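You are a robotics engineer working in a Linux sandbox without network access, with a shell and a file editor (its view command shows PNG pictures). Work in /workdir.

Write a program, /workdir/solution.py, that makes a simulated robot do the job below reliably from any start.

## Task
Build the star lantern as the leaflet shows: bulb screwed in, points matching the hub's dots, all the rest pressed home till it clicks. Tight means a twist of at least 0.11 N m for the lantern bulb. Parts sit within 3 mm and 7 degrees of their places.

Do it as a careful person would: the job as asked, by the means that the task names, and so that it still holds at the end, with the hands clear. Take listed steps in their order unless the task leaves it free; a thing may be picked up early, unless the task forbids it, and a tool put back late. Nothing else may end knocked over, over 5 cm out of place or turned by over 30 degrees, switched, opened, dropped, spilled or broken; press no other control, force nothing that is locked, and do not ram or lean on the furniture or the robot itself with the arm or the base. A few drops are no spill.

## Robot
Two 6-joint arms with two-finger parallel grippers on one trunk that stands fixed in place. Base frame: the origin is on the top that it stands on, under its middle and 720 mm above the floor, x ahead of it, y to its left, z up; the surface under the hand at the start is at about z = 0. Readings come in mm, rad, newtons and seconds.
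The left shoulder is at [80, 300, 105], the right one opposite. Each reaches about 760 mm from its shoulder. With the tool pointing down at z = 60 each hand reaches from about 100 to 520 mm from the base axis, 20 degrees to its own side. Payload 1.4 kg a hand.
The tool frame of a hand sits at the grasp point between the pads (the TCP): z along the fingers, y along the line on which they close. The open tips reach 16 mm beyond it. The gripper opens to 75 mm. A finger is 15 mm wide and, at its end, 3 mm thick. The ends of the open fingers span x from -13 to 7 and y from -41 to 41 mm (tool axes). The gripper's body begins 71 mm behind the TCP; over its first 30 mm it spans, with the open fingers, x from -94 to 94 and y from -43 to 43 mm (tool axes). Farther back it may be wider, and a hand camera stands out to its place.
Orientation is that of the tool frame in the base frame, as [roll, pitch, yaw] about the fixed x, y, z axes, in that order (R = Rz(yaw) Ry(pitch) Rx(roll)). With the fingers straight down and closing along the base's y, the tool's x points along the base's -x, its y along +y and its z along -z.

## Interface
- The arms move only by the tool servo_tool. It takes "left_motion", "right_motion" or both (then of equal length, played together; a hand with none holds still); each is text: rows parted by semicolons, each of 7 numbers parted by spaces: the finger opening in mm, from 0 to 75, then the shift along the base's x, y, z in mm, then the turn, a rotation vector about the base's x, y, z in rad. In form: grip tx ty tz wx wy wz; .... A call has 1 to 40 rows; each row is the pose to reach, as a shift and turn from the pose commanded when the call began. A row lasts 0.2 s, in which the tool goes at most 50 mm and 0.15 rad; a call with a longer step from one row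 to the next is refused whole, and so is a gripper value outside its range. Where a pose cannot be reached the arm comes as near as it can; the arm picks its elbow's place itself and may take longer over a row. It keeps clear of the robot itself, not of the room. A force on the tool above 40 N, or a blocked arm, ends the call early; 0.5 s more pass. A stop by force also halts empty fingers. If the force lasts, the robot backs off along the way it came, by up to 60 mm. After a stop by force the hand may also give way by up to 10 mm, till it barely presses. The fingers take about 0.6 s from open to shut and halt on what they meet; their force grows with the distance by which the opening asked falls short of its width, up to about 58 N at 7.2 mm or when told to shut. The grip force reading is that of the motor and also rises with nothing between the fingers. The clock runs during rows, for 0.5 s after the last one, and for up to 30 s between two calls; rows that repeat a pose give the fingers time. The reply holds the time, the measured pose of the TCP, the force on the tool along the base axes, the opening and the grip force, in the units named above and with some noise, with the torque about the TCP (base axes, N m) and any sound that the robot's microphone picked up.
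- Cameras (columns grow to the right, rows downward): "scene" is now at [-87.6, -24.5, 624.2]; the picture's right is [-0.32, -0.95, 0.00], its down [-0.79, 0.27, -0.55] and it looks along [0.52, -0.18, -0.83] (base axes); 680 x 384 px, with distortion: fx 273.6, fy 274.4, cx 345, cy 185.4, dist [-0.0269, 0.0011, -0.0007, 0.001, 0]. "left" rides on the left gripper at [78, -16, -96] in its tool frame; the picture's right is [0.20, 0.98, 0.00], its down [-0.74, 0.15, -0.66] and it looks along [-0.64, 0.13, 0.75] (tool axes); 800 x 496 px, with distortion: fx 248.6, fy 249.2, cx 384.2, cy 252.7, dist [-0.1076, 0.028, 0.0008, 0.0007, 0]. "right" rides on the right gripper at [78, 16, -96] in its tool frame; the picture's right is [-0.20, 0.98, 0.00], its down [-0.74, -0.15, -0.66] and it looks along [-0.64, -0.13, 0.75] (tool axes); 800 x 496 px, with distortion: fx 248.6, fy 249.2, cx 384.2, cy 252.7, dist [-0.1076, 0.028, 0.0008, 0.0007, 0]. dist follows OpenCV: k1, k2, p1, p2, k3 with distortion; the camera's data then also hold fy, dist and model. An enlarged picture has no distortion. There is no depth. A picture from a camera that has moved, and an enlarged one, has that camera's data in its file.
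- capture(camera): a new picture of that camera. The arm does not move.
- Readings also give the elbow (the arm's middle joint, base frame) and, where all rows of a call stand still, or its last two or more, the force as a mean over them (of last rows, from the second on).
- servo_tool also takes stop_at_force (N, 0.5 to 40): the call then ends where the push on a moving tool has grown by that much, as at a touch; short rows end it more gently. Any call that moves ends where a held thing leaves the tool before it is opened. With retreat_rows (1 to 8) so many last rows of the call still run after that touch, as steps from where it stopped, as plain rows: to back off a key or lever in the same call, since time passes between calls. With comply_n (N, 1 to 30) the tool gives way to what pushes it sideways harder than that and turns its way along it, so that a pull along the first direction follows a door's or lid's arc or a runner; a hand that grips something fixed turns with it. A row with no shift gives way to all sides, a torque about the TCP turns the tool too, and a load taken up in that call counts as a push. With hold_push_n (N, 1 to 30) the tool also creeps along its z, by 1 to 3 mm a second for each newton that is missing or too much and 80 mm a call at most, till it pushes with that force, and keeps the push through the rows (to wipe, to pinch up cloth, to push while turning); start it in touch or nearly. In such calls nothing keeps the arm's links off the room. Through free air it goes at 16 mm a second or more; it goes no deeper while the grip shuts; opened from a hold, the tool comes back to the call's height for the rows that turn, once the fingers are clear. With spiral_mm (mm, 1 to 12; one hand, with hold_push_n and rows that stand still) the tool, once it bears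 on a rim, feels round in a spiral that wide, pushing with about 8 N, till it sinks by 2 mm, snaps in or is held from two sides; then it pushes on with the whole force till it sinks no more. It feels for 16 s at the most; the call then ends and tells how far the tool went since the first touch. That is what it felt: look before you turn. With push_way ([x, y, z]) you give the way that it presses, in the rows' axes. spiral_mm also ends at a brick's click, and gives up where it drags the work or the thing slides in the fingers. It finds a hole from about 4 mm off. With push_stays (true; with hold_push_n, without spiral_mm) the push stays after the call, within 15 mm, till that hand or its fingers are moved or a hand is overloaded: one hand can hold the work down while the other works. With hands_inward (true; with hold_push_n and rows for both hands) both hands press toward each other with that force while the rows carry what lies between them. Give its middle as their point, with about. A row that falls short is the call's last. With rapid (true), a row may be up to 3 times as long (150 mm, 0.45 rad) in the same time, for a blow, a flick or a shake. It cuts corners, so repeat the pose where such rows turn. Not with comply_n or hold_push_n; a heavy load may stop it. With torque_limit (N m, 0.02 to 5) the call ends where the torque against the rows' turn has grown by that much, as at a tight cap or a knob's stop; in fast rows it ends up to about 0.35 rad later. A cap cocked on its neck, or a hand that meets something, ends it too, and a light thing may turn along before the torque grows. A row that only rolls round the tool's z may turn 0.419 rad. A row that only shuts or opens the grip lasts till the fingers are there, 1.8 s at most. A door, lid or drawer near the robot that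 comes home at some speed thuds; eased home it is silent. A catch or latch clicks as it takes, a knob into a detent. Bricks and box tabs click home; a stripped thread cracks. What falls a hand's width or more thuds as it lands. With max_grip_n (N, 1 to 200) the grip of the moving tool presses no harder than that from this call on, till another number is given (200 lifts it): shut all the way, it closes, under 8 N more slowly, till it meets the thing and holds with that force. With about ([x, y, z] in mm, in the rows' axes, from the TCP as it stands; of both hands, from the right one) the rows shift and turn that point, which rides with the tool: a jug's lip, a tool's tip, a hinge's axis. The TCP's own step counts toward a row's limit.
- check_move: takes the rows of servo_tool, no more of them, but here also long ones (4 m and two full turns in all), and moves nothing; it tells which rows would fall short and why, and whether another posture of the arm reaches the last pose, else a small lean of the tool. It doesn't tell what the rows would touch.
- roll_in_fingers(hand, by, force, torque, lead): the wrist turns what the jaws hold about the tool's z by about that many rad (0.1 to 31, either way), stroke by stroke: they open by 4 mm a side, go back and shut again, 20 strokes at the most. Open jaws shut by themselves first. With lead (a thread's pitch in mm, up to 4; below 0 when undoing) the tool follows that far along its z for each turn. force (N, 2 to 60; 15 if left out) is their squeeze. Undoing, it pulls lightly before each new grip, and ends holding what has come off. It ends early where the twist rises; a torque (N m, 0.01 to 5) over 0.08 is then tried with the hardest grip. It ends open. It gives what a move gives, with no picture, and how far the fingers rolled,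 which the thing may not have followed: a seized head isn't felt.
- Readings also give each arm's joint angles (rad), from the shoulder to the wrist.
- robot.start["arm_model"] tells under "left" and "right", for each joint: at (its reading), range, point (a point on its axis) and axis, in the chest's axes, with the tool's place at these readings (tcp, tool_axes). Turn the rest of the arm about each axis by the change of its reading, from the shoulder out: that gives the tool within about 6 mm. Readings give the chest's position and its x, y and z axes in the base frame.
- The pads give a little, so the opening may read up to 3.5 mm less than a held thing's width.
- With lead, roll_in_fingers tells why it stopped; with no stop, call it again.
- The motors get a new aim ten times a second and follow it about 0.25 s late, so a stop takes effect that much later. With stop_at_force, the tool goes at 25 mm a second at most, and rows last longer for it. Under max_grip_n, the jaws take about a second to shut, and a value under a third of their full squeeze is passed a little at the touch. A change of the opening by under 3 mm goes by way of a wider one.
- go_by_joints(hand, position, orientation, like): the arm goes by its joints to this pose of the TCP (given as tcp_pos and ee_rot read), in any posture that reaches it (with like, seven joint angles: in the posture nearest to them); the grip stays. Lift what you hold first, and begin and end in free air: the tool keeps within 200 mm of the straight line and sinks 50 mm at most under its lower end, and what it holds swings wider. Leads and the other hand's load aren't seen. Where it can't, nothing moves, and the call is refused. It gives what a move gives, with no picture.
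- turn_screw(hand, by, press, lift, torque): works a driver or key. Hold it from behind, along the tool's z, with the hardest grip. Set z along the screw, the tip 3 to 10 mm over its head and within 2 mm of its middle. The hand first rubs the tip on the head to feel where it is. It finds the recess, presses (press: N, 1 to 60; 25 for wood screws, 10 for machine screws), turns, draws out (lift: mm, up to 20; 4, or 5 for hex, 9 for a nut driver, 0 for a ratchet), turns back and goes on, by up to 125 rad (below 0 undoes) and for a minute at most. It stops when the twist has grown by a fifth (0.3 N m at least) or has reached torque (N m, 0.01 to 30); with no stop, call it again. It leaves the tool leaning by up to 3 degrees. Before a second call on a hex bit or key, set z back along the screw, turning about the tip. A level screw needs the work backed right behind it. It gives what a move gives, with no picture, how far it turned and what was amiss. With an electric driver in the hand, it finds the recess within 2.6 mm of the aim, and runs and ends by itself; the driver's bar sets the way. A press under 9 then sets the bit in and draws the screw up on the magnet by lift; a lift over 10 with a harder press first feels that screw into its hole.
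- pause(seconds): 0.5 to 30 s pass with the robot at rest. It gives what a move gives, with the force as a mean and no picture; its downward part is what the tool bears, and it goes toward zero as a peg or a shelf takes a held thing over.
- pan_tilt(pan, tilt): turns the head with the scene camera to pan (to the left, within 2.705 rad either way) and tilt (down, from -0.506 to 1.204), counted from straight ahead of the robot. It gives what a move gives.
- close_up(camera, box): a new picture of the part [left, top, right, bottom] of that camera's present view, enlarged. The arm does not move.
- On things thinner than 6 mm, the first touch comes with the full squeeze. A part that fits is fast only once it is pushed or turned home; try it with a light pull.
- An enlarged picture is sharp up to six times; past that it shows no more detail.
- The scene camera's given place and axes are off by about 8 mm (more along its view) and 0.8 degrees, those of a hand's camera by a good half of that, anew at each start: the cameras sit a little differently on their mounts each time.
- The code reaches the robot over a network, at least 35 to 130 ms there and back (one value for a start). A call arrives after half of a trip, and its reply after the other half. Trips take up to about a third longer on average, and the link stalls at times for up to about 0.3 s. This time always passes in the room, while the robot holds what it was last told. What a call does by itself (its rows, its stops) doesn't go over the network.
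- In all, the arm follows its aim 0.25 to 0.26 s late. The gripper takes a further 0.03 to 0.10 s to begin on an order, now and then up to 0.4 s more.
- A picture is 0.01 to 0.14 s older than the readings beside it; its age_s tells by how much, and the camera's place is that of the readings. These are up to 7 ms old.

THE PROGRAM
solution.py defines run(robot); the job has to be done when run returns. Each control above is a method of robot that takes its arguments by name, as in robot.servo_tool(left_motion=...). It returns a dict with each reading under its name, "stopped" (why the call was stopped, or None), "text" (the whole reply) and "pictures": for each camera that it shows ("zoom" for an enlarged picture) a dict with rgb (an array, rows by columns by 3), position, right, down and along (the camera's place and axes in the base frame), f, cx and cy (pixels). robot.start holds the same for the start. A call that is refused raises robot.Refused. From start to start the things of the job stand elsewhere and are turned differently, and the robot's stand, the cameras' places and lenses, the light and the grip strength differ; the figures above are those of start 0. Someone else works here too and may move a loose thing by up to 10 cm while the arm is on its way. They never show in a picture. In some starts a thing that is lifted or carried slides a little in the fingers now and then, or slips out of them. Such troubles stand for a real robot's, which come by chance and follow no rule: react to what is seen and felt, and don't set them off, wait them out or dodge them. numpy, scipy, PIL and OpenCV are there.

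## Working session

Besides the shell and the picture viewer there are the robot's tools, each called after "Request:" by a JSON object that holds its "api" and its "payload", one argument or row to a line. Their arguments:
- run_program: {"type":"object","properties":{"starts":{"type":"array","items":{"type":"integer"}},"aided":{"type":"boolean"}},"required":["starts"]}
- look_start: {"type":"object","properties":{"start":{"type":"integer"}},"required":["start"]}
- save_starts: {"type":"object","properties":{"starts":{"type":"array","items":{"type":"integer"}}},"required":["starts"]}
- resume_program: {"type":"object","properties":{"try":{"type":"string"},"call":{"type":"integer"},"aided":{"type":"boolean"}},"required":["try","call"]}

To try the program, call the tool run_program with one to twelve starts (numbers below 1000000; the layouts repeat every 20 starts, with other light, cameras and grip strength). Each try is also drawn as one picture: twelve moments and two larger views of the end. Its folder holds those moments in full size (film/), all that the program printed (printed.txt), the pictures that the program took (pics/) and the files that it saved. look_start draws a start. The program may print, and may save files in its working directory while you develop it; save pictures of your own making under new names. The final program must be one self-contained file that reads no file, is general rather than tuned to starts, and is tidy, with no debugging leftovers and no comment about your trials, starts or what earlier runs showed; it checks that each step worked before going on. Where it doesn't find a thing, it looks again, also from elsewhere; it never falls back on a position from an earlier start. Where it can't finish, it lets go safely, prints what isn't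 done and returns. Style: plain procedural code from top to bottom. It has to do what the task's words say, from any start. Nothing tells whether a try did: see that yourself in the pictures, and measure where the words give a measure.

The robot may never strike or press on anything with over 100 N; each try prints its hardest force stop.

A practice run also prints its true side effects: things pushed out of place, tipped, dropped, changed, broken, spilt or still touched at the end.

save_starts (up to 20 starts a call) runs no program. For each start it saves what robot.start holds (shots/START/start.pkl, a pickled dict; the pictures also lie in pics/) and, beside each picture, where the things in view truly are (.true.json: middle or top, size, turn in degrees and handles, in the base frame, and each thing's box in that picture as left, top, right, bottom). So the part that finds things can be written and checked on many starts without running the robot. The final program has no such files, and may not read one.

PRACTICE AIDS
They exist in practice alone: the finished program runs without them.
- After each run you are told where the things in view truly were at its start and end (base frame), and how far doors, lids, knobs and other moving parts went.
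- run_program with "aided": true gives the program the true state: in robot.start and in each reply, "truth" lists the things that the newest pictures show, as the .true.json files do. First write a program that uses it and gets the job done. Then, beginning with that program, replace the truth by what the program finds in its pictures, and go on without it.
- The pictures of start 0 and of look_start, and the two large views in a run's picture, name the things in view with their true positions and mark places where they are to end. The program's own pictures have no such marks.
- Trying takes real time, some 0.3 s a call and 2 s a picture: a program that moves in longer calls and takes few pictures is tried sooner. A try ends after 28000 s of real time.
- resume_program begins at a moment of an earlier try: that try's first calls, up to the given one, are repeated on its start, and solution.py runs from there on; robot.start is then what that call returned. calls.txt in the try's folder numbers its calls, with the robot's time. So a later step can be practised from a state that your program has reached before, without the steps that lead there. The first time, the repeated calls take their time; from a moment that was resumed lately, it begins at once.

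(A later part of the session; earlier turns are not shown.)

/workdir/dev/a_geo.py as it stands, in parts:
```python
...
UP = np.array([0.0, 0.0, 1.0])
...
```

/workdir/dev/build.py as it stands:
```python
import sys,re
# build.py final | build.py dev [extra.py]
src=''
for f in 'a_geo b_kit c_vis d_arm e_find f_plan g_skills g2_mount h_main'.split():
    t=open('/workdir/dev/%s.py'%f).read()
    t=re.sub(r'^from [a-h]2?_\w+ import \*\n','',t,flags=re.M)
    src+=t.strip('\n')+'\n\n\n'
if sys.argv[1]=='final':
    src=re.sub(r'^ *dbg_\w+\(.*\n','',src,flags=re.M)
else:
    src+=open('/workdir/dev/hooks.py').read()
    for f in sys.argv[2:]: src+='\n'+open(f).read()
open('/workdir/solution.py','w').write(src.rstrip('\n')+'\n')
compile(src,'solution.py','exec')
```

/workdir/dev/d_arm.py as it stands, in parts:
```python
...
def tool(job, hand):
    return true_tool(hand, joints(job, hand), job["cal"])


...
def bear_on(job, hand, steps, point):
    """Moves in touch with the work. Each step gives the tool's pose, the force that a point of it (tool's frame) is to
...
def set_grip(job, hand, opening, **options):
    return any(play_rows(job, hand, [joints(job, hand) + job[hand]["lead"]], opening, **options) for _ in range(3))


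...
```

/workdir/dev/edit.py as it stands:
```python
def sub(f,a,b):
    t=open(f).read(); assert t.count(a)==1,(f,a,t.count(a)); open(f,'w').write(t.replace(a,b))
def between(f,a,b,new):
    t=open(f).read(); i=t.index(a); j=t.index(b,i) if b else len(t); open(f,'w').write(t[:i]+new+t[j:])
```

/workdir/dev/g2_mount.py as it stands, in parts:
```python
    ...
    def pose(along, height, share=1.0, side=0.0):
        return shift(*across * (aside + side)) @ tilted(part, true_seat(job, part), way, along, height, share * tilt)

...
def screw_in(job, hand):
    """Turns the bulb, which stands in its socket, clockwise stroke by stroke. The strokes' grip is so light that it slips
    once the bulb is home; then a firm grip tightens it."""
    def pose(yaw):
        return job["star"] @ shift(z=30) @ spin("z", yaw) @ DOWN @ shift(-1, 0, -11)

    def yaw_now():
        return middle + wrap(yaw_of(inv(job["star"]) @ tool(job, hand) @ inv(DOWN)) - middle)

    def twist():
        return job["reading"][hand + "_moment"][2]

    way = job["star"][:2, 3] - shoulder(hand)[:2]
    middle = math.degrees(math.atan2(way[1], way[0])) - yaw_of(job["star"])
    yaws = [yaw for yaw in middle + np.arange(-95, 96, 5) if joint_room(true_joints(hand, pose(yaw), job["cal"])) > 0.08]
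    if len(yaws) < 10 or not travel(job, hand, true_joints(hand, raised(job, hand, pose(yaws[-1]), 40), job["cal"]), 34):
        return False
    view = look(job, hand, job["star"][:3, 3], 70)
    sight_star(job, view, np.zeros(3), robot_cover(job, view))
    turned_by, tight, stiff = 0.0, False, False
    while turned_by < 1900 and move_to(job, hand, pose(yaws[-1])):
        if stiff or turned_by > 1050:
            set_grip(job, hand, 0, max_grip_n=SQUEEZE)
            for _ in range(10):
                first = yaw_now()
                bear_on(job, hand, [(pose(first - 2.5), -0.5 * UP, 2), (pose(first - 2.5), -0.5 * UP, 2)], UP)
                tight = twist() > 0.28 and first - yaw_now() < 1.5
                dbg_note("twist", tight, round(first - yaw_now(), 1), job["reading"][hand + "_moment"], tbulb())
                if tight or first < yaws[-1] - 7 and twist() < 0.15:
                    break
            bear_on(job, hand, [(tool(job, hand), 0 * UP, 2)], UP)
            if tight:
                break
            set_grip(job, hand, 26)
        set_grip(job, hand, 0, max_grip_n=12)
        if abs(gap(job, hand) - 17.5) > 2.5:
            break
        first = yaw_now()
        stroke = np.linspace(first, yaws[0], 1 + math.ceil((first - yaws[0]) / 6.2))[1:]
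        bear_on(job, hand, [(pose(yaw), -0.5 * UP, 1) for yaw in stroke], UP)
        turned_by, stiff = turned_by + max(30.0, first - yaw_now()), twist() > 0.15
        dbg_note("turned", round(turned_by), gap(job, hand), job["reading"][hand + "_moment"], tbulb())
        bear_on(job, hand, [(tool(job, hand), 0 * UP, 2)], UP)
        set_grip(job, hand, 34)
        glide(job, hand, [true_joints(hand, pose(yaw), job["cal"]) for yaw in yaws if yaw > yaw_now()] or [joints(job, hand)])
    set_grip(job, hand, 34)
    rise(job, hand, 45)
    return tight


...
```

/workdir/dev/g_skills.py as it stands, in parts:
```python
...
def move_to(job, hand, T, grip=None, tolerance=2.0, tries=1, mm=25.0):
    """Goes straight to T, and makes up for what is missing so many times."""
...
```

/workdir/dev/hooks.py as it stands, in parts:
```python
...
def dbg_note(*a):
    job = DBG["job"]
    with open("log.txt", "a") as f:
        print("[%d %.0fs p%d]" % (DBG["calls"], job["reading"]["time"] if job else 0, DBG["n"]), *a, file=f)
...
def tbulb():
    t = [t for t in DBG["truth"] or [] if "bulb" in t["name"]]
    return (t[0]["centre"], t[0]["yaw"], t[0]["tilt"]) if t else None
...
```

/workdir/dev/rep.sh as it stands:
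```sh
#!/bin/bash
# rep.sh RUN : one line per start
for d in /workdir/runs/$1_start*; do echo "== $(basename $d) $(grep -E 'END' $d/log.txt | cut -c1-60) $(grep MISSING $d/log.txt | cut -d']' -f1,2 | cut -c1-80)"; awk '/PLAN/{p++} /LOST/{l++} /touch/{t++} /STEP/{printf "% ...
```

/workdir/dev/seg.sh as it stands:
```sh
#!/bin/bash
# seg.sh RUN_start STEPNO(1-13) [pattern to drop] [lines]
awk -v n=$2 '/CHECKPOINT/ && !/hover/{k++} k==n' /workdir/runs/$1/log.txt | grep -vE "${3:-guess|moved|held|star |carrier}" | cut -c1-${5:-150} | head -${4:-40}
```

```bash
cd /workdir/dev; cat > /tmp/p.py <<'EOF'
from edit import *
between('g2_mount.py','    turned_by, tight, stiff = 0.0, False, False','        set_grip(job, hand, 0, max_grip_n=12)','''    turned_by, twists, tight = 0.0, [], False
    while turned_by < 1900 and move_to(job, hand, pose(yaws[-1])):
        if turned_by > 1050 or twists and twists[-1] > min(twists) + 0.08:
            set_grip(job, hand, 0, max_grip_n=200)
            for k, yaw in enumerate(yaw_now() - 2.5 * np.arange(1, 19)):
                bear_on(job, hand, [(pose(yaw), -0.5 * UP, 2), (pose(yaw), -0.5 * UP, 1)], UP)
                tight = twist() > min(twists) + 0.3
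                dbg_note("twist", tight, round(yaws[-1] - yaw_now(), 1), job["reading"][hand + "_moment"], tbulb())
                if tight or k > 5 and twist() < min(twists) + 0.06:
                    break
            bear_on(job, hand, [(tool(job, hand), 0 * UP, 2)], UP)
            if tight:
                break
            set_grip(job, hand, 26)
''')
sub('g2_mount.py','''        turned_by, stiff = turned_by + max(30.0, first - yaw_now()), twist() > 0.15
''','''        turned_by += max(30.0, first - yaw_now())
        twists.append(float(np.clip(twist(), 0.05, 0.3)))
''')
sub('g2_mount.py','''    turned_by, twists, tight = 0.0, [], False''','''    turned_by, twists, tight = 0.0, [0.13], False''')
sub('g2_mount.py','''if turned_by > 1050 or twists and twists[-1]''','''if turned_by > 1050 or twists[-1]''')
sub('g2_mount.py','''    once the bulb is home; then a firm grip tightens it."""''','''    once the bulb is home; then a firm grip tightens it till the twist is 0.3 N m above that of a free stroke."""''')
EOF
python3 /tmp/p.py; python3 build.py dev
```

```text
Traceback (most recent call last):
  File "/tmp/p.py", line 1, in <module>
    from edit import *
ModuleNotFoundError: No module named 'edit'
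```

Request:
{"api": "run_program", "payload": {
  "starts": [0,1,2,3,4,5,6,7,8,11,13,16],
  "aided": true
}}

```text
start 0: the program ran to its end; ended at 974 s after 757 calls; force stops 0; side effects: none; picture: runs/019_start0/film.png
truly, at the start (base frame, mm): red star point middle [623.0, 161.0, 13.0], turned -161.0 degrees; yellow star point middle [144.0, 110.0, 13.0], turned 43.0 degrees; yellow star point middle [451.0, 117.0, 22.0], turned 61.0 degrees; green star point middle [371.0, 329.0, 13.0], turned -138.0 degrees; green star point middle [325.0, 197.0, 22.0], turned 50.0 degrees; lantern bulb middle [436.0, -18.0, 26.0], turned 175.0 degrees; short battery middle [448.0, -325.0, 24.0], turned 150.0 degrees; short battery middle [347.0, -466.0, 24.0], turned -100.0 degrees; locking ring middle [347.0, -243.0, 19.0], turned 107.0 degrees; lantern dome middle [157.0, -464.0, 30.0], turned 166.0 degrees; tassel middle [179.0, -253.0, 9.0], turned 22.0 degrees; tassel middle [263.0, -297.0, 18.0], turned 13.0 degrees; hanging loop middle [276.0, -430.0, 30.0], turned -90.0 degrees; lantern hub middle [377.0, -100.0, 19.0], turned -90.0 degrees; black project board middle [385.0, -100.0, 15.0], turned -90.0 degrees; star lantern leaflet middle [653.0, -410.0, 133.0], turned -90.0 degrees
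truly, at the end (base frame, mm): red star point middle [462.0, -102.0, 22.0], turned -92.0 degrees; yellow star point middle [407.0, -25.0, 22.0], turned -18.0 degrees; yellow star point middle [407.0, -175.0, 22.0], turned -162.0 degrees; green star point middle [319.0, -147.0, 22.0], turned 126.0 degrees; green star point middle [319.0, -54.0, 22.0], turned 54.0 degrees; lantern bulb middle [383.0, -100.0, 34.0], turned 25.0 degrees; locking ring middle [383.0, -100.0, 32.0], turned 106.0 degrees; lantern dome middle [383.0, -100.0, 55.0], turned -61.0 degrees; tassel middle [267.0, -16.0, 22.0], turned 53.0 degrees; tassel middle [267.0, -185.0, 22.0], turned 126.0 degrees; hanging loop middle [509.0, -103.0, 30.0], turned -92.0 degrees
The lantern is built.

start 1: the program ran to its end; ended at 303 s after 210 calls; force stops 0; side effects: none; picture: runs/019_start1/film.png
truly, at the start (base frame, mm): red star point middle [177.0, -148.0, 13.0], turned 89.0 degrees; yellow star point middle [481.0, 27.0, 22.0], turned 26.0 degrees; yellow star point middle [322.0, 155.0, 22.0], turned -70.0 degrees; green star point middle [521.0, 226.0, 13.0], turned -170.0 degrees; green star point middle [346.0, -55.0, 22.0], turned 111.0 degrees; lantern bulb middle [174.0, -371.0, 17.0], turned 81.0 degrees; short battery middle [534.0, -451.0, 24.0], turned 40.0 degrees; short battery middle [510.0, -484.0, 24.0], turned -13.0 degrees; locking ring middle [438.0, -350.0, 19.0], turned -49.0 degrees; lantern dome middle [452.0, -595.0, 37.0], turned -121.0 degrees; tassel middle [197.0, -233.0, 9.0], turned -148.0 degrees; tassel middle [265.0, -234.0, 18.0], turned -15.0 degrees; hanging loop middle [276.0, -530.0, 30.0], turned -90.0 degrees; lantern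 hub middle [377.0, -200.0, 19.0], turned -90.0 degrees; black project board middle [385.0, -200.0, 15.0], turned -90.0 degrees
truly, at the end (base frame, mm): red star point middle [177.0, -148.0, 13.0], turned 89.0 degrees; yellow star point middle [481.0, 27.0, 22.0], turned 25.0 degrees; yellow star point middle [322.0, 155.0, 22.0], turned -70.0 degrees; green star point middle [521.0, 226.0, 13.0], turned -170.0 degrees; green star point middle [346.0, -55.0, 22.0], turned 111.0 degrees; lantern bulb middle [383.0, -200.0, 34.0], turned 155.0 degrees; short battery middle [534.0, -451.0, 24.0], turned 40.0 degrees; short battery middle [508.0, -483.0, 24.0], turned -13.0 degrees; locking ring middle [438.0, -350.0, 19.0], turned -49.0 degrees; lantern dome middle [452.0, -596.0, 37.0], turned -121.0 degrees; tassel middle [197.0, -233.0, 9.0], turned -148.0 degrees; tassel middle [265.0, -234.0, 18.0], turned -15.0 degrees; hanging loop middle [276.0, -530.0, 30.0], turned -90.0 degrees; star lantern leaflet middle [653.0, -510.0, 133.0], turned -90.0 degrees; black project board middle [385.0, -200.0, 15.0], turned -90.0 degrees; lantern hub middle [377.0, -200.0, 19.0], turned -91.0 degrees
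FAILED battery
Not done: the battery and what follows it are not in place

start 2: the program ran to its end; ended at 970 s after 714 calls; force stops 0; side effects: none; picture: runs/019_start2/film.png
truly, at the start (base frame, mm): red star point middle [300.0, 347.0, 22.0], turned 154.0 degrees; yellow star point middle [282.0, 523.0, 22.0], turned 103.0 degrees; yellow star point middle [205.0, 252.0, 22.0], turned -92.0 degrees; green star point middle [404.0, 552.0, 17.0], turned -76.0 degrees; green star point middle [124.0, 140.0, 13.0], turned -35.0 degrees; lantern bulb middle [451.0, 224.0, 26.0], turned 91.0 degrees; short battery middle [390.0, -13.0, 24.0], turned -36.0 degrees; short battery middle [451.0, 112.0, 24.0], turned -131.0 degrees; locking ring middle [364.0, -118.0, 19.0], turned 92.0 degrees; lantern dome middle [415.0, -252.0, 36.0], turned 156.0 degrees; tassel middle [310.0, -43.0, 18.0], turned 90.0 degrees; tassel middle [136.0, -218.0, 9.0], turned -62.0 degrees; hanging loop middle [226.0, -180.0, 30.0], turned -90.0 degrees; lantern hub middle [327.0, 150.0, 19.0], turned -90.0 degrees; black project board middle [335.0, 150.0, 15.0], turned -90.0 degrees; small yellow t-shirt middle [606.0, 229.0, 32.0], its own corners (two of the hem, then the upper outer ends) [[527.0, 225.0, 1.0], [599.0, 233.0, 1.0], [655.0, 131.0, 1.0], [551.0, 306.0, 1.0]], the middle of its top edge [690.0, 206.0, 5.0], 21% lying open
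truly, at the end (base frame, mm): red star point middle [413.0, 148.0, 22.0], turned -91.0 degrees; yellow star point middle [358.0, 224.0, 22.0], turned -18.0 degrees; yellow star point middle [358.0, 74.0, 22.0], turned -162.0 degrees; green star point middle [271.0, 102.0, 22.0], turned 127.0 degrees; green star point middle [269.0, 194.0, 22.0], turned 55.0 degrees; lantern bulb middle [334.0, 149.0, 34.0], turned 20.0 degrees; short battery middle [334.0, 130.0, 30.0], turned -98.0 degrees; locking ring middle [334.0, 149.0, 32.0], turned 77.0 degrees; lantern dome middle [334.0, 149.0, 55.0], turned -51.0 degrees; tassel middle [217.0, 232.0, 22.0], turned 54.0 degrees; tassel middle [219.0, 64.0, 22.0], turned 125.0 degrees; hanging loop middle [460.0, 147.0, 30.0], turned -92.0 degrees; star lantern leaflet middle [609.0, -164.0, 133.0], turned -90.0 degrees; lantern hub middle [328.0, 149.0, 19.0], turned -90.0 degrees; black project board middle [336.0, 149.0, 15.0], turned -90.0 degrees
The lantern is built.

start 3: the program ran to its end; ended at 737 s after 552 calls; force stops 0; side effects: none; picture: runs/019_start3/film.png
truly, at the start (base frame, mm): red star point middle [477.0, 24.0, 22.0], turned -78.0 degrees; yellow star point middle [503.0, -298.0, 22.0], turned 175.0 degrees; yellow star point middle [266.0, 144.0, 22.0], turned 77.0 degrees; green star point middle [448.0, 236.0, 13.0], turned -16.0 degrees; green star point middle [282.0, -64.0, 22.0], turned 113.0 degrees; lantern bulb middle [194.0, -306.0, 17.0], turned 11.0 degrees; short battery middle [329.0, -541.0, 24.0], turned -18.0 degrees; locking ring middle [222.0, -203.0, 19.0], turned -94.0 degrees; lantern dome middle [404.0, -411.0, 39.0], turned 84.0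 degrees; tassel middle [359.0, -335.0, 18.0], turned 80.0 degrees; tassel middle [190.0, -537.0, 9.0], turned -127.0 degrees; hanging loop middle [276.0, -530.0, 30.0], turned -90.0 degrees; lantern hub middle [377.0, -200.0, 19.0], turned -90.0 degrees; black project board middle [385.0, -200.0, 15.0], turned -90.0 degrees; small yellow t-shirt middle [656.0, -121.0, 32.0], its own corners (two of the hem, then the upper outer ends) [[577.0, -125.0, 1.0], [649.0, -117.0, 1.0], [705.0, -219.0, 1.0], [601.0, -44.0, 1.0]], the middle of its top edge [740.0, -144.0, 5.0], 21% lying open; star lantern leaflet middle [653.0, -510.0, 133.0], turned -90.0 degrees
truly, at the end (base frame, mm): red star point middle [462.0, -198.0, 22.0], turned -88.0 degrees; yellow star point middle [407.0, -125.0, 22.0], turned -18.0 degrees; yellow star point middle [408.0, -275.0, 22.0], turned -162.0 degrees; green star point middle [320.0, -247.0, 22.0], turned 127.0 degrees; green star point middle [318.0, -155.0, 22.0], turned 56.0 degrees; locking ring middle [383.0, -200.0, 32.0], turned -94.0 degrees; lantern dome middle [383.0, -200.0, 55.0], turned -169.0 degrees; tassel middle [266.0, -118.0, 22.0], turned 54.0 degrees; tassel middle [268.0, -286.0, 22.0], turned 126.0 degrees; hanging loop middle [509.0, -195.0, 30.0], turned -86.0 degrees; lantern hub middle [377.0, -200.0, 19.0], turned -89.0 degrees; black project board middle [385.0, -200.0, 15.0], turned -90.0 degrees
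The lantern is built.

start 4: the program ran to its end; ended at 704 s after 532 calls; force stops 0; side effects: none; picture: runs/019_start4/film.png
truly, at the start (base frame, mm): red star point middle [398.0, 180.0, 22.0], turned 9.0 degrees; yellow star point middle [170.0, -21.0, 21.0], turned -83.0 degrees; yellow star point middle [288.0, 167.0, 22.0], turned -115.0 degrees; green star point middle [484.0, 326.0, 22.0], turned 163.0 degrees; green star point middle [130.0, 181.0, 14.0], turned 65.0 degrees; lantern bulb middle [180.0, -111.0, 26.0], turned -115.0 degrees; short battery middle [256.0, -290.0, 24.0], turned -150.0 degrees; short battery middle [454.0, -218.0, 24.0], turned 175.0 degrees; locking ring middle [359.0, -191.0, 19.0], turned 23.0 degrees; lantern dome middle [389.0, -332.0, 39.0], turned -28.0 degrees; tassel middle [327.0, -492.0, 9.0], turned -14.0 degrees; tassel middle [145.0, -279.0, 9.0], turned 175.0 degrees; hanging loop middle [226.0, -380.0, 30.0], turned -90.0 degrees; star lantern leaflet middle [603.0, -360.0, 133.0], turned -90.0 degrees; lantern hub middle [327.0, -50.0, 19.0], turned -90.0 degrees; black project board middle [335.0, -50.0, 15.0], turned -90.0 degrees
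truly, at the end (base frame, mm): red star point middle [412.0, -48.0, 22.0], turned -88.0 degrees; yellow star point middle [357.0, 26.0, 22.0], turned -17.0 degrees; yellow star point middle [358.0, -124.0, 22.0], turned -161.0 degrees; green star point middle [268.0, -4.0, 22.0], turned 56.0 degrees; green star point middle [269.0, -97.0, 22.0], turned 127.0 degrees; locking ring middle [333.0, -50.0, 32.0], turned 26.0 degrees; lantern dome middle [333.0, -50.0, 55.0], turned 81.0 degrees; tassel middle [215.0, 32.0, 22.0], turned 54.0 degrees; tassel middle [218.0, -136.0, 22.0], turned 127.0 degrees; hanging loop middle [459.0, -46.0, 30.0], turned -89.0 degrees
The lantern is built.

start 5: the program ran to its end; ended at 1079 s after 882 calls; force stops 0; side effects: none; picture: runs/019_start5/film.png
truly, at the start (base frame, mm): red star point middle [556.0, 67.0, 20.0], turned -69.0 degrees; yellow star point middle [245.0, -43.0, 22.0], turned 152.0 degrees; yellow star point middle [162.0, 116.0, 13.0], turned -64.0 degrees; green star point middle [432.0, 138.0, 22.0], turned -149.0 degrees; green star point middle [141.0, -176.0, 13.0], turned -119.0 degrees; lantern bulb middle [423.0, -64.0, 26.0], turned 18.0 degrees; short battery middle [155.0, -469.0, 15.0], turned 166.0 degrees; short battery middle [253.0, -416.0, 24.0], turned -29.0 degrees; locking ring middle [387.0, -443.0, 19.0], turned -10.0 degrees; lantern dome middle [383.0, -594.0, 37.0], turned -39.0 degrees; tassel middle [278.0, -163.0, 18.0], turned -11.0 degrees; tassel middle [170.0, -389.0, 9.0], turned -116.0 degrees; hanging loop middle [276.0, -530.0, 30.0], turned -90.0 degrees
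truly, at the end (base frame, mm): red star point middle [557.0, 67.0, 20.0], turned -69.0 degrees; yellow star point middle [245.0, -43.0, 22.0], turned 152.0 degrees; yellow star point middle [162.0, 116.0, 13.0], turned -64.0 degrees; green star point middle [432.0, 138.0, 22.0], turned -149.0 degrees; green star point middle [141.0, -176.0, 13.0], turned -119.0 degrees; lantern bulb middle [383.0, -200.0, 34.0], turned -113.0 degrees; short battery middle [155.0, -469.0, 15.0], turned 166.0 degrees; short battery middle [384.0, -219.0, 30.0], turned -128.0 degrees; locking ring middle [387.0, -443.0, 19.0], turned -10.0 degrees; lantern dome middle [383.0, -594.0, 37.0], turned -39.0 degrees; tassel middle [278.0, -163.0, 18.0], turned -11.0 degrees; tassel middle [170.0, -389.0, 9.0], turned -116.0 degrees; hanging loop middle [276.0, -530.0, 30.0], turned -90.0 degrees; lantern hub middle [378.0, -200.0, 19.0], turned -90.0 degrees; black project board middle [385.0, -200.0, 15.0], turned -90.0 degrees
FAILED battery
Not done: the battery and what follows it are not in place

start 6: the program ran to its end; ended at 614 s after 490 calls; force stops 0; side effects: none; picture: runs/019_start6/film.png
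truly, at the start (base frame, mm): red star point middle [498.0, 20.0, 22.0], turned 150.0 degrees; yellow star point middle [234.0, -89.0, 22.0], turned -132.0 degrees; yellow star point middle [639.0, 120.0, 13.0], turned 61.0 degrees; green star point middle [424.0, 206.0, 18.0], turned 153.0 degrees; green star point middle [382.0, -69.0, 22.0], turned 130.0 degrees; lantern bulb middle [520.0, -61.0, 26.0], turned -4.0 degrees; short battery middle [288.0, -272.0, 24.0], turned -161.0 degrees; short battery middle [318.0, -517.0, 24.0], turned 31.0 degrees; locking ring middle [435.0, -497.0, 19.0], turned 21.0 degrees; lantern dome middle [205.0, -376.0, 36.0], turned 33.0 degrees; tassel middle [500.0, -211.0, 18.0], turned 21.0 degrees; tassel middle [207.0, -283.0, 10.0], turned 105.0 degrees; hanging loop middle [276.0, -530.0, 30.0], turned -90.0 degrees; lantern hub middle [377.0, -200.0, 19.0], turned -90.0 degrees; black project board middle [385.0, -200.0, 15.0], turned -90.0 degrees; small yellow t-shirt middle [656.0, -121.0, 32.0], its own corners (two of the hem, then the upper outer ends) [[577.0, -125.0, 1.0], [649.0, -117.0, 1.0], [705.0, -219.0, 1.0], [601.0, -44.0, 1.0]], the middle of its top edge [740.0, -144.0, 5.0], 21% lying open
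truly, at the end (base frame, mm): red star point middle [462.0, -199.0, 22.0], turned -89.0 degrees; yellow star point middle [405.0, -124.0, 22.0], turned -16.0 degrees; yellow star point middle [639.0, 120.0, 13.0], turned 61.0 degrees; green star point middle [425.0, 207.0, 18.0], turned 153.0 degrees; green star point middle [302.0, 104.0, 22.0], turned -120.0 degrees; lantern bulb middle [382.0, -200.0, 34.0], turned 130.0 degrees; short battery middle [382.0, -219.0, 30.0], turned 94.0 degrees; short battery middle [382.0, -182.0, 30.0], turned 105.0 degrees; locking ring middle [435.0, -497.0, 19.0], turned 21.0 degrees; lantern dome middle [204.0, -376.0, 36.0], turned 33.0 degrees; tassel middle [309.0, 2.0, 18.0], turned 132.0 degrees; tassel middle [207.0, -283.0, 10.0], turned 105.0 degrees; hanging loop middle [276.0, -530.0, 30.0], turned -90.0 degrees; lantern hub middle [376.0, -200.0, 19.0], turned -90.0 degrees; black project board middle [385.0, -200.0, 15.0], turned -90.0 degrees
FAILED yellow point
Not done: the yellow point and what follows it are not in place

start 7: the program ran to its end; ended at 933 s after 751 calls; force stops 0; side effects: none; picture: runs/019_start7/film.png
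truly, at the start (base frame, mm): red star point middle [348.0, 250.0, 22.0], turned -66.0 degrees; yellow star point middle [496.0, 165.0, 22.0], turned -157.0 degrees; yellow star point middle [216.0, 266.0, 20.0], turned -91.0 degrees; green star point middle [199.0, 12.0, 16.0], turned 174.0 degrees; green star point middle [151.0, -200.0, 13.0], turned -159.0 degrees; lantern bulb middle [501.0, -400.0, 26.0], turned 118.0 degrees; short battery middle [376.0, -514.0, 15.0], turned -156.0 degrees; short battery middle [394.0, -217.0, 24.0], turned -7.0 degrees; locking ring middle [268.0, -516.0, 15.0], turned 169.0 degrees; lantern dome middle [405.0, -430.0, 39.0], turned -90.0 degrees; tassel middle [192.0, -205.0, 9.0], turned 157.0 degrees; tassel middle [387.0, -334.0, 18.0], turned 137.0 degrees; hanging loop middle [276.0, -430.0, 30.0], turned -90.0 degrees; lantern hub middle [377.0, -100.0, 19.0], turned -90.0 degrees; black project board middle [385.0, -100.0, 15.0], turned -90.0 degrees; small yellow t-shirt middle [656.0, -21.0, 32.0], its own corners (two of the hem, then the upper outer ends) [[577.0, -25.0, 1.0], [649.0, -17.0, 1.0], [705.0, -119.0, 1.0], [601.0, 56.0, 1.0]], the middle of its top edge [740.0, -44.0, 5.0], 21% lying open
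truly, at the end (base frame, mm): red star point middle [462.0, -98.0, 22.0], turned -88.0 degrees; yellow star point middle [407.0, -175.0, 22.0], turned -162.0 degrees; yellow star point middle [407.0, -25.0, 22.0], turned -18.0 degrees; green star point middle [318.0, -55.0, 22.0], turned 56.0 degrees; green star point middle [319.0, -147.0, 22.0], turned 127.0 degrees; locking ring middle [383.0, -100.0, 32.0], turned -101.0 degrees; lantern dome middle [383.0, -100.0, 55.0], turned -44.0 degrees; tassel middle [268.0, -185.0, 22.0], turned 126.0 degrees; tassel middle [265.0, -18.0, 22.0], turned 54.0 degrees; hanging loop middle [509.0, -97.0, 30.0], turned -88.0 degrees
The lantern is built.

start 8: the program ran to its end; ended at 712 s after 541 calls; force stops 0; side effects: none; picture: runs/019_start8/film.png
truly, at the start (base frame, mm): red star point middle [415.0, -77.0, 22.0], turned 9.0 degrees; yellow star point middle [422.0, 161.0, 22.0], turned 26.0 degrees; yellow star point middle [131.0, -107.0, 22.0], turned -135.0 degrees; green star point middle [225.0, 172.0, 22.0], turned 169.0 degrees; green star point middle [114.0, 27.0, 20.0], turned -119.0 degrees; lantern bulb middle [295.0, -623.0, 17.0], turned -131.0 degrees; short battery middle [266.0, -343.0, 24.0], turned 159.0 degrees; locking ring middle [321.0, -445.0, 19.0], turned 81.0 degrees; lantern dome middle [179.0, -600.0, 36.0], turned 88.0 degrees; tassel middle [123.0, -447.0, 18.0], turned -27.0 degrees; tassel middle [177.0, -344.0, 18.0], turned 130.0 degrees; hanging loop middle [176.0, -530.0, 30.0], turned -90.0 degrees; lantern hub middle [277.0, -200.0, 19.0], turned -90.0 degrees; black project board middle [285.0, -200.0, 15.0], turned -90.0 degrees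; small yellow t-shirt middle [556.0, -121.0, 32.0], its own corners (two of the hem, then the upper outer ends) [[477.0, -125.0, 1.0], [549.0, -117.0, 1.0], [605.0, -219.0, 1.0], [501.0, -44.0, 1.0]], the middle of its top edge [640.0, -144.0, 5.0], 21% lying open; star lantern leaflet middle [553.0, -510.0, 133.0], turned -90.0 degrees
truly, at the end (base frame, mm): red star point middle [415.0, -77.0, 22.0], turned 9.0 degrees; yellow star point middle [422.0, 161.0, 22.0], turned 26.0 degrees; yellow star point middle [131.0, -107.0, 22.0], turned -135.0 degrees; green star point middle [225.0, 172.0, 22.0], turned 169.0 degrees; green star point middle [113.0, 27.0, 19.0], turned -119.0 degrees; lantern bulb middle [282.0, -202.0, 34.0], turned 152.0 degrees; short battery middle [253.0, -462.0, 15.0], turned 83.0 degrees; short battery middle [268.0, -347.0, 24.0], turned 168.0 degrees; locking ring middle [321.0, -445.0, 19.0], turned 81.0 degrees; lantern dome middle [179.0, -601.0, 36.0], turned 88.0 degrees; tassel middle [124.0, -447.0, 18.0], turned -27.0 degrees; tassel middle [178.0, -344.0, 18.0], turned 130.0 degrees; hanging loop middle [177.0, -530.0, 30.0], turned -90.0 degrees; lantern hub middle [278.0, -197.0, 19.0], turned -148.0 degrees; black project board middle [285.0, -200.0, 15.0], turned -90.0 degrees; star lantern leaflet middle [553.0, -510.0, 133.0], turned -90.0 degrees
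FAILED battery
Not done: the battery and what follows it are not in place

start 11: the program ran to its end; ended at 1071 s after 824 calls; force stops 0; side effects: none; picture: runs/019_start11/film.png
truly, at the start (base frame, mm): red star point middle [450.0, 236.0, 22.0], turned 121.0 degrees; yellow star point middle [459.0, 59.0, 22.0], turned 5.0 degrees; yellow star point middle [320.0, 297.0, 18.0], turned 80.0 degrees; green star point middle [137.0, 154.0, 13.0], turned -10.0 degrees; green star point middle [94.0, -112.0, 13.0], turned -161.0 degrees; lantern bulb middle [247.0, -506.0, 17.0], turned 4.0 degrees; short battery middle [497.0, -181.0, 24.0], turned 39.0 degrees; short battery middle [480.0, -209.0, 24.0], turned -94.0 degrees; locking ring middle [405.0, -315.0, 19.0], turned -90.0 degrees; lantern dome middle [201.0, -343.0, 36.0], turned -149.0 degrees; tassel middle [195.0, -236.0, 12.0], turned -155.0 degrees; tassel middle [262.0, -57.0, 18.0], turned 32.0 degrees; hanging loop middle [276.0, -430.0, 30.0], turned -90.0 degrees; lantern hub middle [377.0, -100.0, 19.0], turned -90.0 degrees; black project board middle [385.0, -100.0, 15.0], turned -90.0 degrees; star lantern leaflet middle [653.0, -410.0, 133.0], turned -90.0 degrees
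truly, at the end (base frame, mm): red star point middle [462.0, -100.0, 22.0], turned -90.0 degrees; yellow star point middle [407.0, -24.0, 22.0], turned -18.0 degrees; yellow star point middle [407.0, -175.0, 22.0], turned -162.0 degrees; green star point middle [318.0, -54.0, 22.0], turned 55.0 degrees; green star point middle [319.0, -146.0, 22.0], turned 126.0 degrees; locking ring middle [383.0, -100.0, 32.0], turned -90.0 degrees; lantern dome middle [383.0, -100.0, 55.0], turned 107.0 degrees; tassel middle [267.0, -183.0, 22.0], turned 125.0 degrees; tassel middle [266.0, -17.0, 22.0], turned 54.0 degrees; hanging loop middle [508.0, -101.0, 30.0], turned -89.0 degrees
The lantern is built.

start 13: the program ran to its end; ended at 804 s after 582 calls; force stops 0; side effects: none; picture: runs/019_start13/film.png
truly, at the start (base frame, mm): red star point middle [478.0, 209.0, 22.0], turned -18.0 degrees; yellow star point middle [203.0, 166.0, 18.0], turned 132.0 degrees; yellow star point middle [213.0, -19.0, 20.0], turned 106.0 degrees; green star point middle [374.0, 289.0, 20.0], turned -178.0 degrees; green star point middle [339.0, 168.0, 22.0], turned 87.0 degrees; lantern bulb middle [466.0, -111.0, 26.0], turned -113.0 degrees; short battery middle [463.0, -148.0, 24.0], turned -57.0 degrees; locking ring middle [318.0, -233.0, 19.0], turned 83.0 degrees; lantern dome middle [426.0, -362.0, 39.0], turned 17.0 degrees; tassel middle [414.0, -529.0, 9.0], turned 2.0 degrees; tassel middle [494.0, -225.0, 18.0], turned 121.0 degrees; hanging loop middle [276.0, -430.0, 30.0], turned -90.0 degrees; lantern hub middle [377.0, -100.0, 19.0], turned -90.0 degrees; black project board middle [385.0, -100.0, 15.0], turned -90.0 degrees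; star lantern leaflet middle [653.0, -410.0, 133.0], turned -90.0 degrees; small yellow t-shirt middle [656.0, -21.0, 32.0], its own corners (two of the hem, then the upper outer ends) [[577.0, -25.0, 1.0], [649.0, -17.0, 1.0], [705.0, -119.0, 1.0], [601.0, 56.0, 1.0]], the middle of its top edge [740.0, -44.0, 5.0], 21% lying open
truly, at the end (base frame, mm): red star point middle [462.0, -100.0, 22.0], turned -89.0 degrees; yellow star point middle [407.0, -25.0, 22.0], turned -18.0 degrees; yellow star point middle [407.0, -175.0, 22.0], turned -162.0 degrees; green star point middle [318.0, -55.0, 22.0], turned 55.0 degrees; green star point middle [319.0, -147.0, 22.0], turned 126.0 degrees; locking ring middle [383.0, -100.0, 32.0], turned 81.0 degrees; lantern dome middle [383.0, -100.0, 55.0], turned -145.0 degrees; tassel middle [267.0, -185.0, 22.0], turned 126.0 degrees; tassel middle [265.0, -18.0, 22.0], turned 55.0 degrees; hanging loop middle [508.0, -99.0, 30.0], turned -88.0 degrees
The lantern is built.

start 16: the program ran to its end; ended at 839 s after 708 calls; force stops 0; side effects: none; picture: runs/019_start16/film.png
truly, at the start (base frame, mm): red star point middle [565.0, 149.0, 19.0], turned -74.0 degrees; yellow star point middle [461.0, 25.0, 22.0], turned 96.0 degrees; yellow star point middle [244.0, 173.0, 22.0], turned -31.0 degrees; green star point middle [524.0, 257.0, 22.0], turned 103.0 degrees; green star point middle [138.0, -15.0, 13.0], turned -97.0 degrees; lantern bulb middle [234.0, -173.0, 26.0], turned -14.0 degrees; short battery middle [460.0, -499.0, 6.0], turned -180.0 degrees; short battery middle [344.0, -430.0, 24.0], turned -161.0 degrees; locking ring middle [411.0, -284.0, 19.0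], turned 180.0 degrees; lantern dome middle [275.0, -270.0, 39.0], turned -66.0 degrees; tassel middle [182.0, -48.0, 9.0], turned 149.0 degrees; tassel middle [404.0, -515.0, 12.0], turned -2.0 degrees; hanging loop middle [276.0, -430.0, 30.0], turned -90.0 degrees; lantern hub middle [377.0, -100.0, 19.0], turned -90.0 degrees; black project board middle [385.0, -100.0, 15.0], turned -90.0 degrees; small yellow t-shirt middle [656.0, -21.0, 32.0], its own corners (two of the hem, then the upper outer ends) [[577.0, -25.0, 1.0], [649.0, -17.0, 1.0], [705.0, -119.0, 1.0], [601.0, 56.0, 1.0]], the middle of its top edge [740.0, -44.0, 5.0], 21% lying open
truly, at the end (base frame, mm): red star point middle [567.0, 149.0, 19.0], turned -74.0 degrees; yellow star point middle [461.0, 26.0, 22.0], turned 95.0 degrees; yellow star point middle [244.0, 174.0, 22.0], turned -31.0 degrees; green star point middle [524.0, 257.0, 22.0], turned 103.0 degrees; green star point middle [138.0, -15.0, 13.0], turned -97.0 degrees; lantern bulb middle [393.0, -111.0, 37.0], turned 10.0 degrees; short battery middle [460.0, -499.0, 6.0], turned -180.0 degrees; short battery middle [337.0, -431.0, 24.0], turned -163.0 degrees; locking ring middle [411.0, -284.0, 19.0], turned 180.0 degrees; lantern dome middle [275.0, -270.0, 39.0], turned -66.0 degrees; tassel middle [182.0, -48.0, 9.0], turned 149.0 degrees; tassel middle [404.0, -515.0, 11.0], turned -2.0 degrees; hanging loop middle [276.0, -430.0, 30.0], turned -90.0 degrees
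FAILED battery
Not done: the battery and what follows it are not in place
```

```bash
cd /workdir/dev; PYTHONPATH=/workdir/dev python3 /tmp/p.py; ./rep.sh 019; ./seg.sh 019_start8 1 "guess|moved" 90 140
```

```text
== 019_start0 [757 973s p199] END real 1859 [62 66s p39] MISSING [
bulb:253s/p1/t2 batt:37s/p1/t1 batt:45s/p1/t1 red:78s/p2/t1 yell:77s/p2/t1 yell:102s/p2/t1 gree:39s/p1/t1 gree:64s/p2/t1 ring:28s/p1/t1 dome:52s/p1/t1 tass:36s/p1/t1 tass:63s/p2/t1 loop:27s/p1/t1 
== 019_start1 [210 303s p63] END real 479 [70 74s p44] MISSING [
bulb:209s/p1/t1 batt-FAIL:20s/p14/t0 
== 019_start11 [824 1071s p229] END real 2061 [97 119s p54] MISSING [
bulb:161s/p1/t1 batt:39s/p1/t1 batt:45s/p1/t2 red:96s/p2/t1 yell:38s/p1/t1 yell:78s/p2/t1 gree:35s/p1/t1 gree:38s/p1/t1 ring:26s/p1/t1 dome:30s/p1/t1 tass:141s/p3/t1 tass:187s/p7/t1 loop:34s/p1/t1 
== 019_start13 [582 804s p192] END real 1568 [71 74s p46] MISSING [
bulb:176s/p1/t1 batt:32s/p1/t1 batt:34s/p1/t1 red:80s/p3/t1 yell:44s/p1/t1 yell:37s/p1/t1 gree:39s/p1/t1 gree:62s/p2/t1 ring:28s/p1/t1 dome:34s/p1/t1 tass:82s/p2/t1 tass:38s/p2/t1 loop:41s/p1/t1 
== 019_start16 [708 839s p166] END real 1621 [54 57s p34] MISSING [
bulb:171s/p1/t1 batt-FAIL:606s/p14/t7 
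== 019_start2 [714 970s p222] END real 1880 [55 59s p35] MISSING [
bulb:193s/p1/t1 batt:34s/p1/t1 batt:41s/p1/t1 red:38s/p1/t1 yell:31s/p1/t1 yell:57s/p3/t1 gree:30s/p1/t1 gree:38s/p1/t1 ring:37s/p1/t1 dome:36s/p1/t1 tass:164s/p5/t1 tass:176s/p6/t1 loop:32s/p1/t1 
== 019_start3 [552 737s p181] END real 1454 [51 54s p33] MISSING [
bulb:167s/p1/t1 batt:32s/p1/t1 batt:33s/p1/t1 red:32s/p1/t1 yell:38s/p1/t1 yell:37s/p1/t1 gree:30s/p1/t1 gree:67s/p2/t1 ring:28s/p1/t1 dome:32s/p1/t1 tass:64s/p2/t1 tass:83s/p3/t1 loop:37s/p1/t1 
== 019_start4 [532 704s p174] END real 1347 [54 61s p35] MISSING [
bulb:160s/p1/t1 batt:28s/p1/t1 batt:30s/p1/t1 red:61s/p2/t1 yell:34s/p1/t1 yell:90s/p4/t1 gree:36s/p1/t1 gree:31s/p1/t1 ring:35s/p1/t1 dome:36s/p1/t1 tass:40s/p1/t1 tass:29s/p1/t1 loop:28s/p1/t1 
== 019_start5 [882 1079s p389] END real 1760 [118 132s p66] MISSING [
bulb:192s/p1/t1 batt:32s/p1/t1 batt-FAIL:721s/p14/t0 
== 019_start6 [490 614s p186] END real 1040 [120 112s p76] MISSING [
bulb:185s/p1/t1 batt:31s/p1/t1 batt:35s/p1/t1 red:95s/p3/t1 yell:62s/p2/t1 yell-FAIL:92s/p7/t0 
== 019_start7 [751 933s p215] END real 1822 [57 59s p35] MISSING [
bulb:200s/p1/t1 batt:36s/p1/t1 batt:34s/p1/t1 red:61s/p2/t1 yell:34s/p1/t1 yell:58s/p2/t1 gree:51s/p3/t1 gree:42s/p1/t1 ring:30s/p1/t1 dome:56s/p1/t1 tass:130s/p5/t1 tass:100s/p4/t1 loop:38s/p1/t1 
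== 019_start8 [541 712s p163] END real 1197 [111 126s p63] MISSING [
bulb:241s/p1/t2 batt-FAIL:341s/p14/t1 
[111 126s p63] CHECKPOINT bulb real 211
[111 126s p63] PLAN bulb right (18, 0, 0, 0) 0 0.0 True [ 282. -204.   20.] [0. 0. 1.]
[114 134s p64] seen from above bulb [-7.1 -4.3  8.8] [-2.1  1.3  0. ] 0.07716088538452827 0
[118 136s p65] approach 22 quality 0.71 off [ 2.1 -2.1 -2.8]
[122 139s p66] approach 0 quality 0.73 off [-2.6 -0.4 -2.5]
[126 142s p67] approach 0 quality 0.76 off [ 1.7 -1.4 -2.7]
[130 144s p68] approach 0 quality 0.73 off [ 0.4 -0.1 -0.6]
[131 146s p68] gripped bulb 16.8 28.8
[133 147s p69] held bulb 0.75 [-0.4 -0.8 -0.6] [-0.1  0.  -0. ]
[135 150s p70] held bulb 0.72 [-0. -0. -0.] [0. 0. 0.]
[135 150s p70] star 0.66 [0.1 0.1 1.5] [-0.2 -0.2  0.3]
[135 150s p70] CHECKPOINT hover bulb real 244
[137 152s p71] held bulb 0.79 [-0. -0. -0.] [-0.  0.  0.]
[137 152s p71] star 0.63 [-1.  -0.5  0.5] [-0.1  0.4 -0.1]
[141 155s p72] held bulb 0.82 [-0.  0. -0.] [-0.  0. -0.]
[141 155s p72] star 0.62 [-1.   0.5  1.1] [-0.2  0.3  0.1]
[141 155s p72]   >> bulb touch [-0.   1.1 -0.4] [ 2.8  9.3 -0.1] [ 0.96 -0.27  0.  ] 10
[143 160s p73] held bulb 0.74 [ 0. -0. -0.] [-0.  0.  0.]
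[143 160s p73] star 0.63 [ 0.6  1.  -0. ] [0.  0.2 0. ]
[143 160s p73]   >> bulb felt in [ 5.8  2.1 -0.3] [-0.2 -1.4  0. ]
[146 162s p74] held bulb 0.73 [-0. -0. -0.] [ 0.  0. -0.]
[146 162s p74] star 0.64 [ 0.8 -0.7  0.9] [0.1 0.  0. ]
[150 166s p75] held bulb 0.76 [-0. -0. -0.] [-0. -0.  0.]
[150 166s p75] star 0.60 [ 2.2 -0.5  0.4] [ 0.3 -0.  -0.2]
[150 166s p75]   >> bulb touch [-0.7 -0.3 -1.7] [-8.6 -4.7 -0. ] [-0.49  0.87 -0.  ] 10
[152 170s p76] held bulb 0.62 [-0. -0. -0.] [-0. -0. -0.]
[152 170s p76] star 0.59 [ 1.4 -0.3  0.8] [0.5 1.1 0.1]
[152 170s p76]   >> bulb felt in [ 0.1 -0.1 -4.9] [-0.3 -0.6  0. ]
[154 172s p77] held bulb 0.75 [-0. -0. -0.] [-0.  0.  0.]
[154 172s p77] star 0.58 [ 1.3  2.4 -0. ] [0.2 0.3 0. ]
[156 173s p78] held bulb 0.73 [ 0. -0. -0.] [-0.  0. -0.]
[156 173s p78] star 0.59 [ 1.2 -2.   0.6] [ 0.3  0.2 -0.2]
[156 173s p78] socket [-0.4 -0. ] [-0.3 -0.1]
[158 175s p79] held bulb 0.77 [-0. -0. -0.] [-0. -0. -0.]
[158 175s p79] star 0.57 [ 0.2 -0.1  0.3] [0.1 0.4 0. ]
[162 179s p80] star 0.64 [-0.9 -1.2  0.6] [ 0.   0.3 -0. ]
[162 179s p80] RESULT bulb 0.73 0.73 [-0.3  0.1  3.8] [ 0.1  0.4 -0. ]
[164 183s p81] star 0.62 [-0.   0.2  0.3] [-0.5 -0.5  0.2]
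[168 194s p81] turned 190 17.1 [0.12, -0.08, 0.12] ([282.0, -200.0, 41.0], 20.0, 1)
[176 212s p81] turned 380 17.4 [0.03, 0.01, 0.07] ([283.0, -200.0, 40.0], -169.0, 0)
[184 231s p81] turned 570 16.9 [-0.03, 0.07, 0.09] ([283.0, -200.0, 37.0], 3.0, 1)
[192 250s p81] turned 760 17.2 [0.09, 0.01, 0.11] ([283.0, -199.0, 37.0], 173.0, 1)
[200 269s p81] turned 950 16.9 [0.02, 0.0, 0.04] ([283.0, -199.0, 37.0], -16.0, 1)
[208 287s p81] turned 1139 17.4 [0.11, 0.01, 0.03] ([283.0, -200.0, 38.0], -147.0, 3)
[215 299s p81] twist False 2.1 [-0.05, -0.02, 0.0] ([281.0, -200.0, 34.0], -149.0, 0)
[216 301s p81] twist False 2.0 [0.05, -0.07, 0.07] ([282.0, -200.0, 34.0], -152.0, 0)
[217 302s p81] twist False 2.4 [0.04, -0.06, 0.06] ([280.0, -200.0, 34.0], -154.0, 0)
[218 303s p81] twist False 2.1 [0.01, -0.02, 0.03] ([281.0, -199.0, 34.0], -156.0, 0)
[219 305s p81] twist False 2.3 [0.06, -0.02, 0.05] ([281.0, -199.0, 34.0], -158.0, 0)
[224 315s p81] turned 1317 17.4 [0.0, 0.01, 0.18] ([283.0, -200.0, 37.0], 156.0, 0)
[231 327s p81] twist False 1.6 [0.09, -0.03, 0.19] ([283.0, -200.0, 34.0], 155.0, 0)
[232 328s p81] twist False 1.1 [0.15, -0.16, 0.26] ([283.0, -200.0, 34.0], 154.0, 0)
[233 330s p81] twist False 1.3 [0.21, -0.1, 0.26] ([283.0, -200.0, 34.0], 153.0, 0)
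[234 331s p81] twist False 1.4 [0.18, -0.16, 0.26] ([283.0, -200.0, 34.0], 151.0, 0)
[235 332s p81] twist False 1.3 [0.1, -0.08, 0.26] ([283.0, -200.0, 34.0], 150.0, 0)
[236 334s p81] twist False 1.3 [0.06, -0.14, 0.21] ([283.0, -200.0, 34.0], 149.0, 0)
[237 335s p81] twist False 1.4 [0.12, -0.13, 0.22] ([283.0, -200.0, 34.0], 148.0, 0)
[238 337s p81] twist False 1.1 [0.1, -0.23, 0.28] ([283.0, -200.0, 34.0], 147.0, 0)
[239 338s p81] twist False 1.1 [-0.03, -0.1, 0.26] ([283.0, -200.0, 34.0], 147.0, 0)
[240 339s p81] twist False 0.7 [0.06, -0.02, 0.27] ([283.0, -200.0, 34.0], 147.0, 0)
[245 350s p81] turned 1494 16.9 [-0.06, 0.04, 0.16] ([283.0, -200.0, 35.0], 147.0, 1)
[252 362s p81] twist False 1.0 [0.14, -0.1, 0.22] ([283.0, -200.0, 34.0], 147.0, 0)
[253 363s p81] twist True 0.9 [0.1, -0.16, 0.3] ([283.0, -200.0, 34.0], 147.0, 0)
[256 367s p81] STEP bulb True 241s
```

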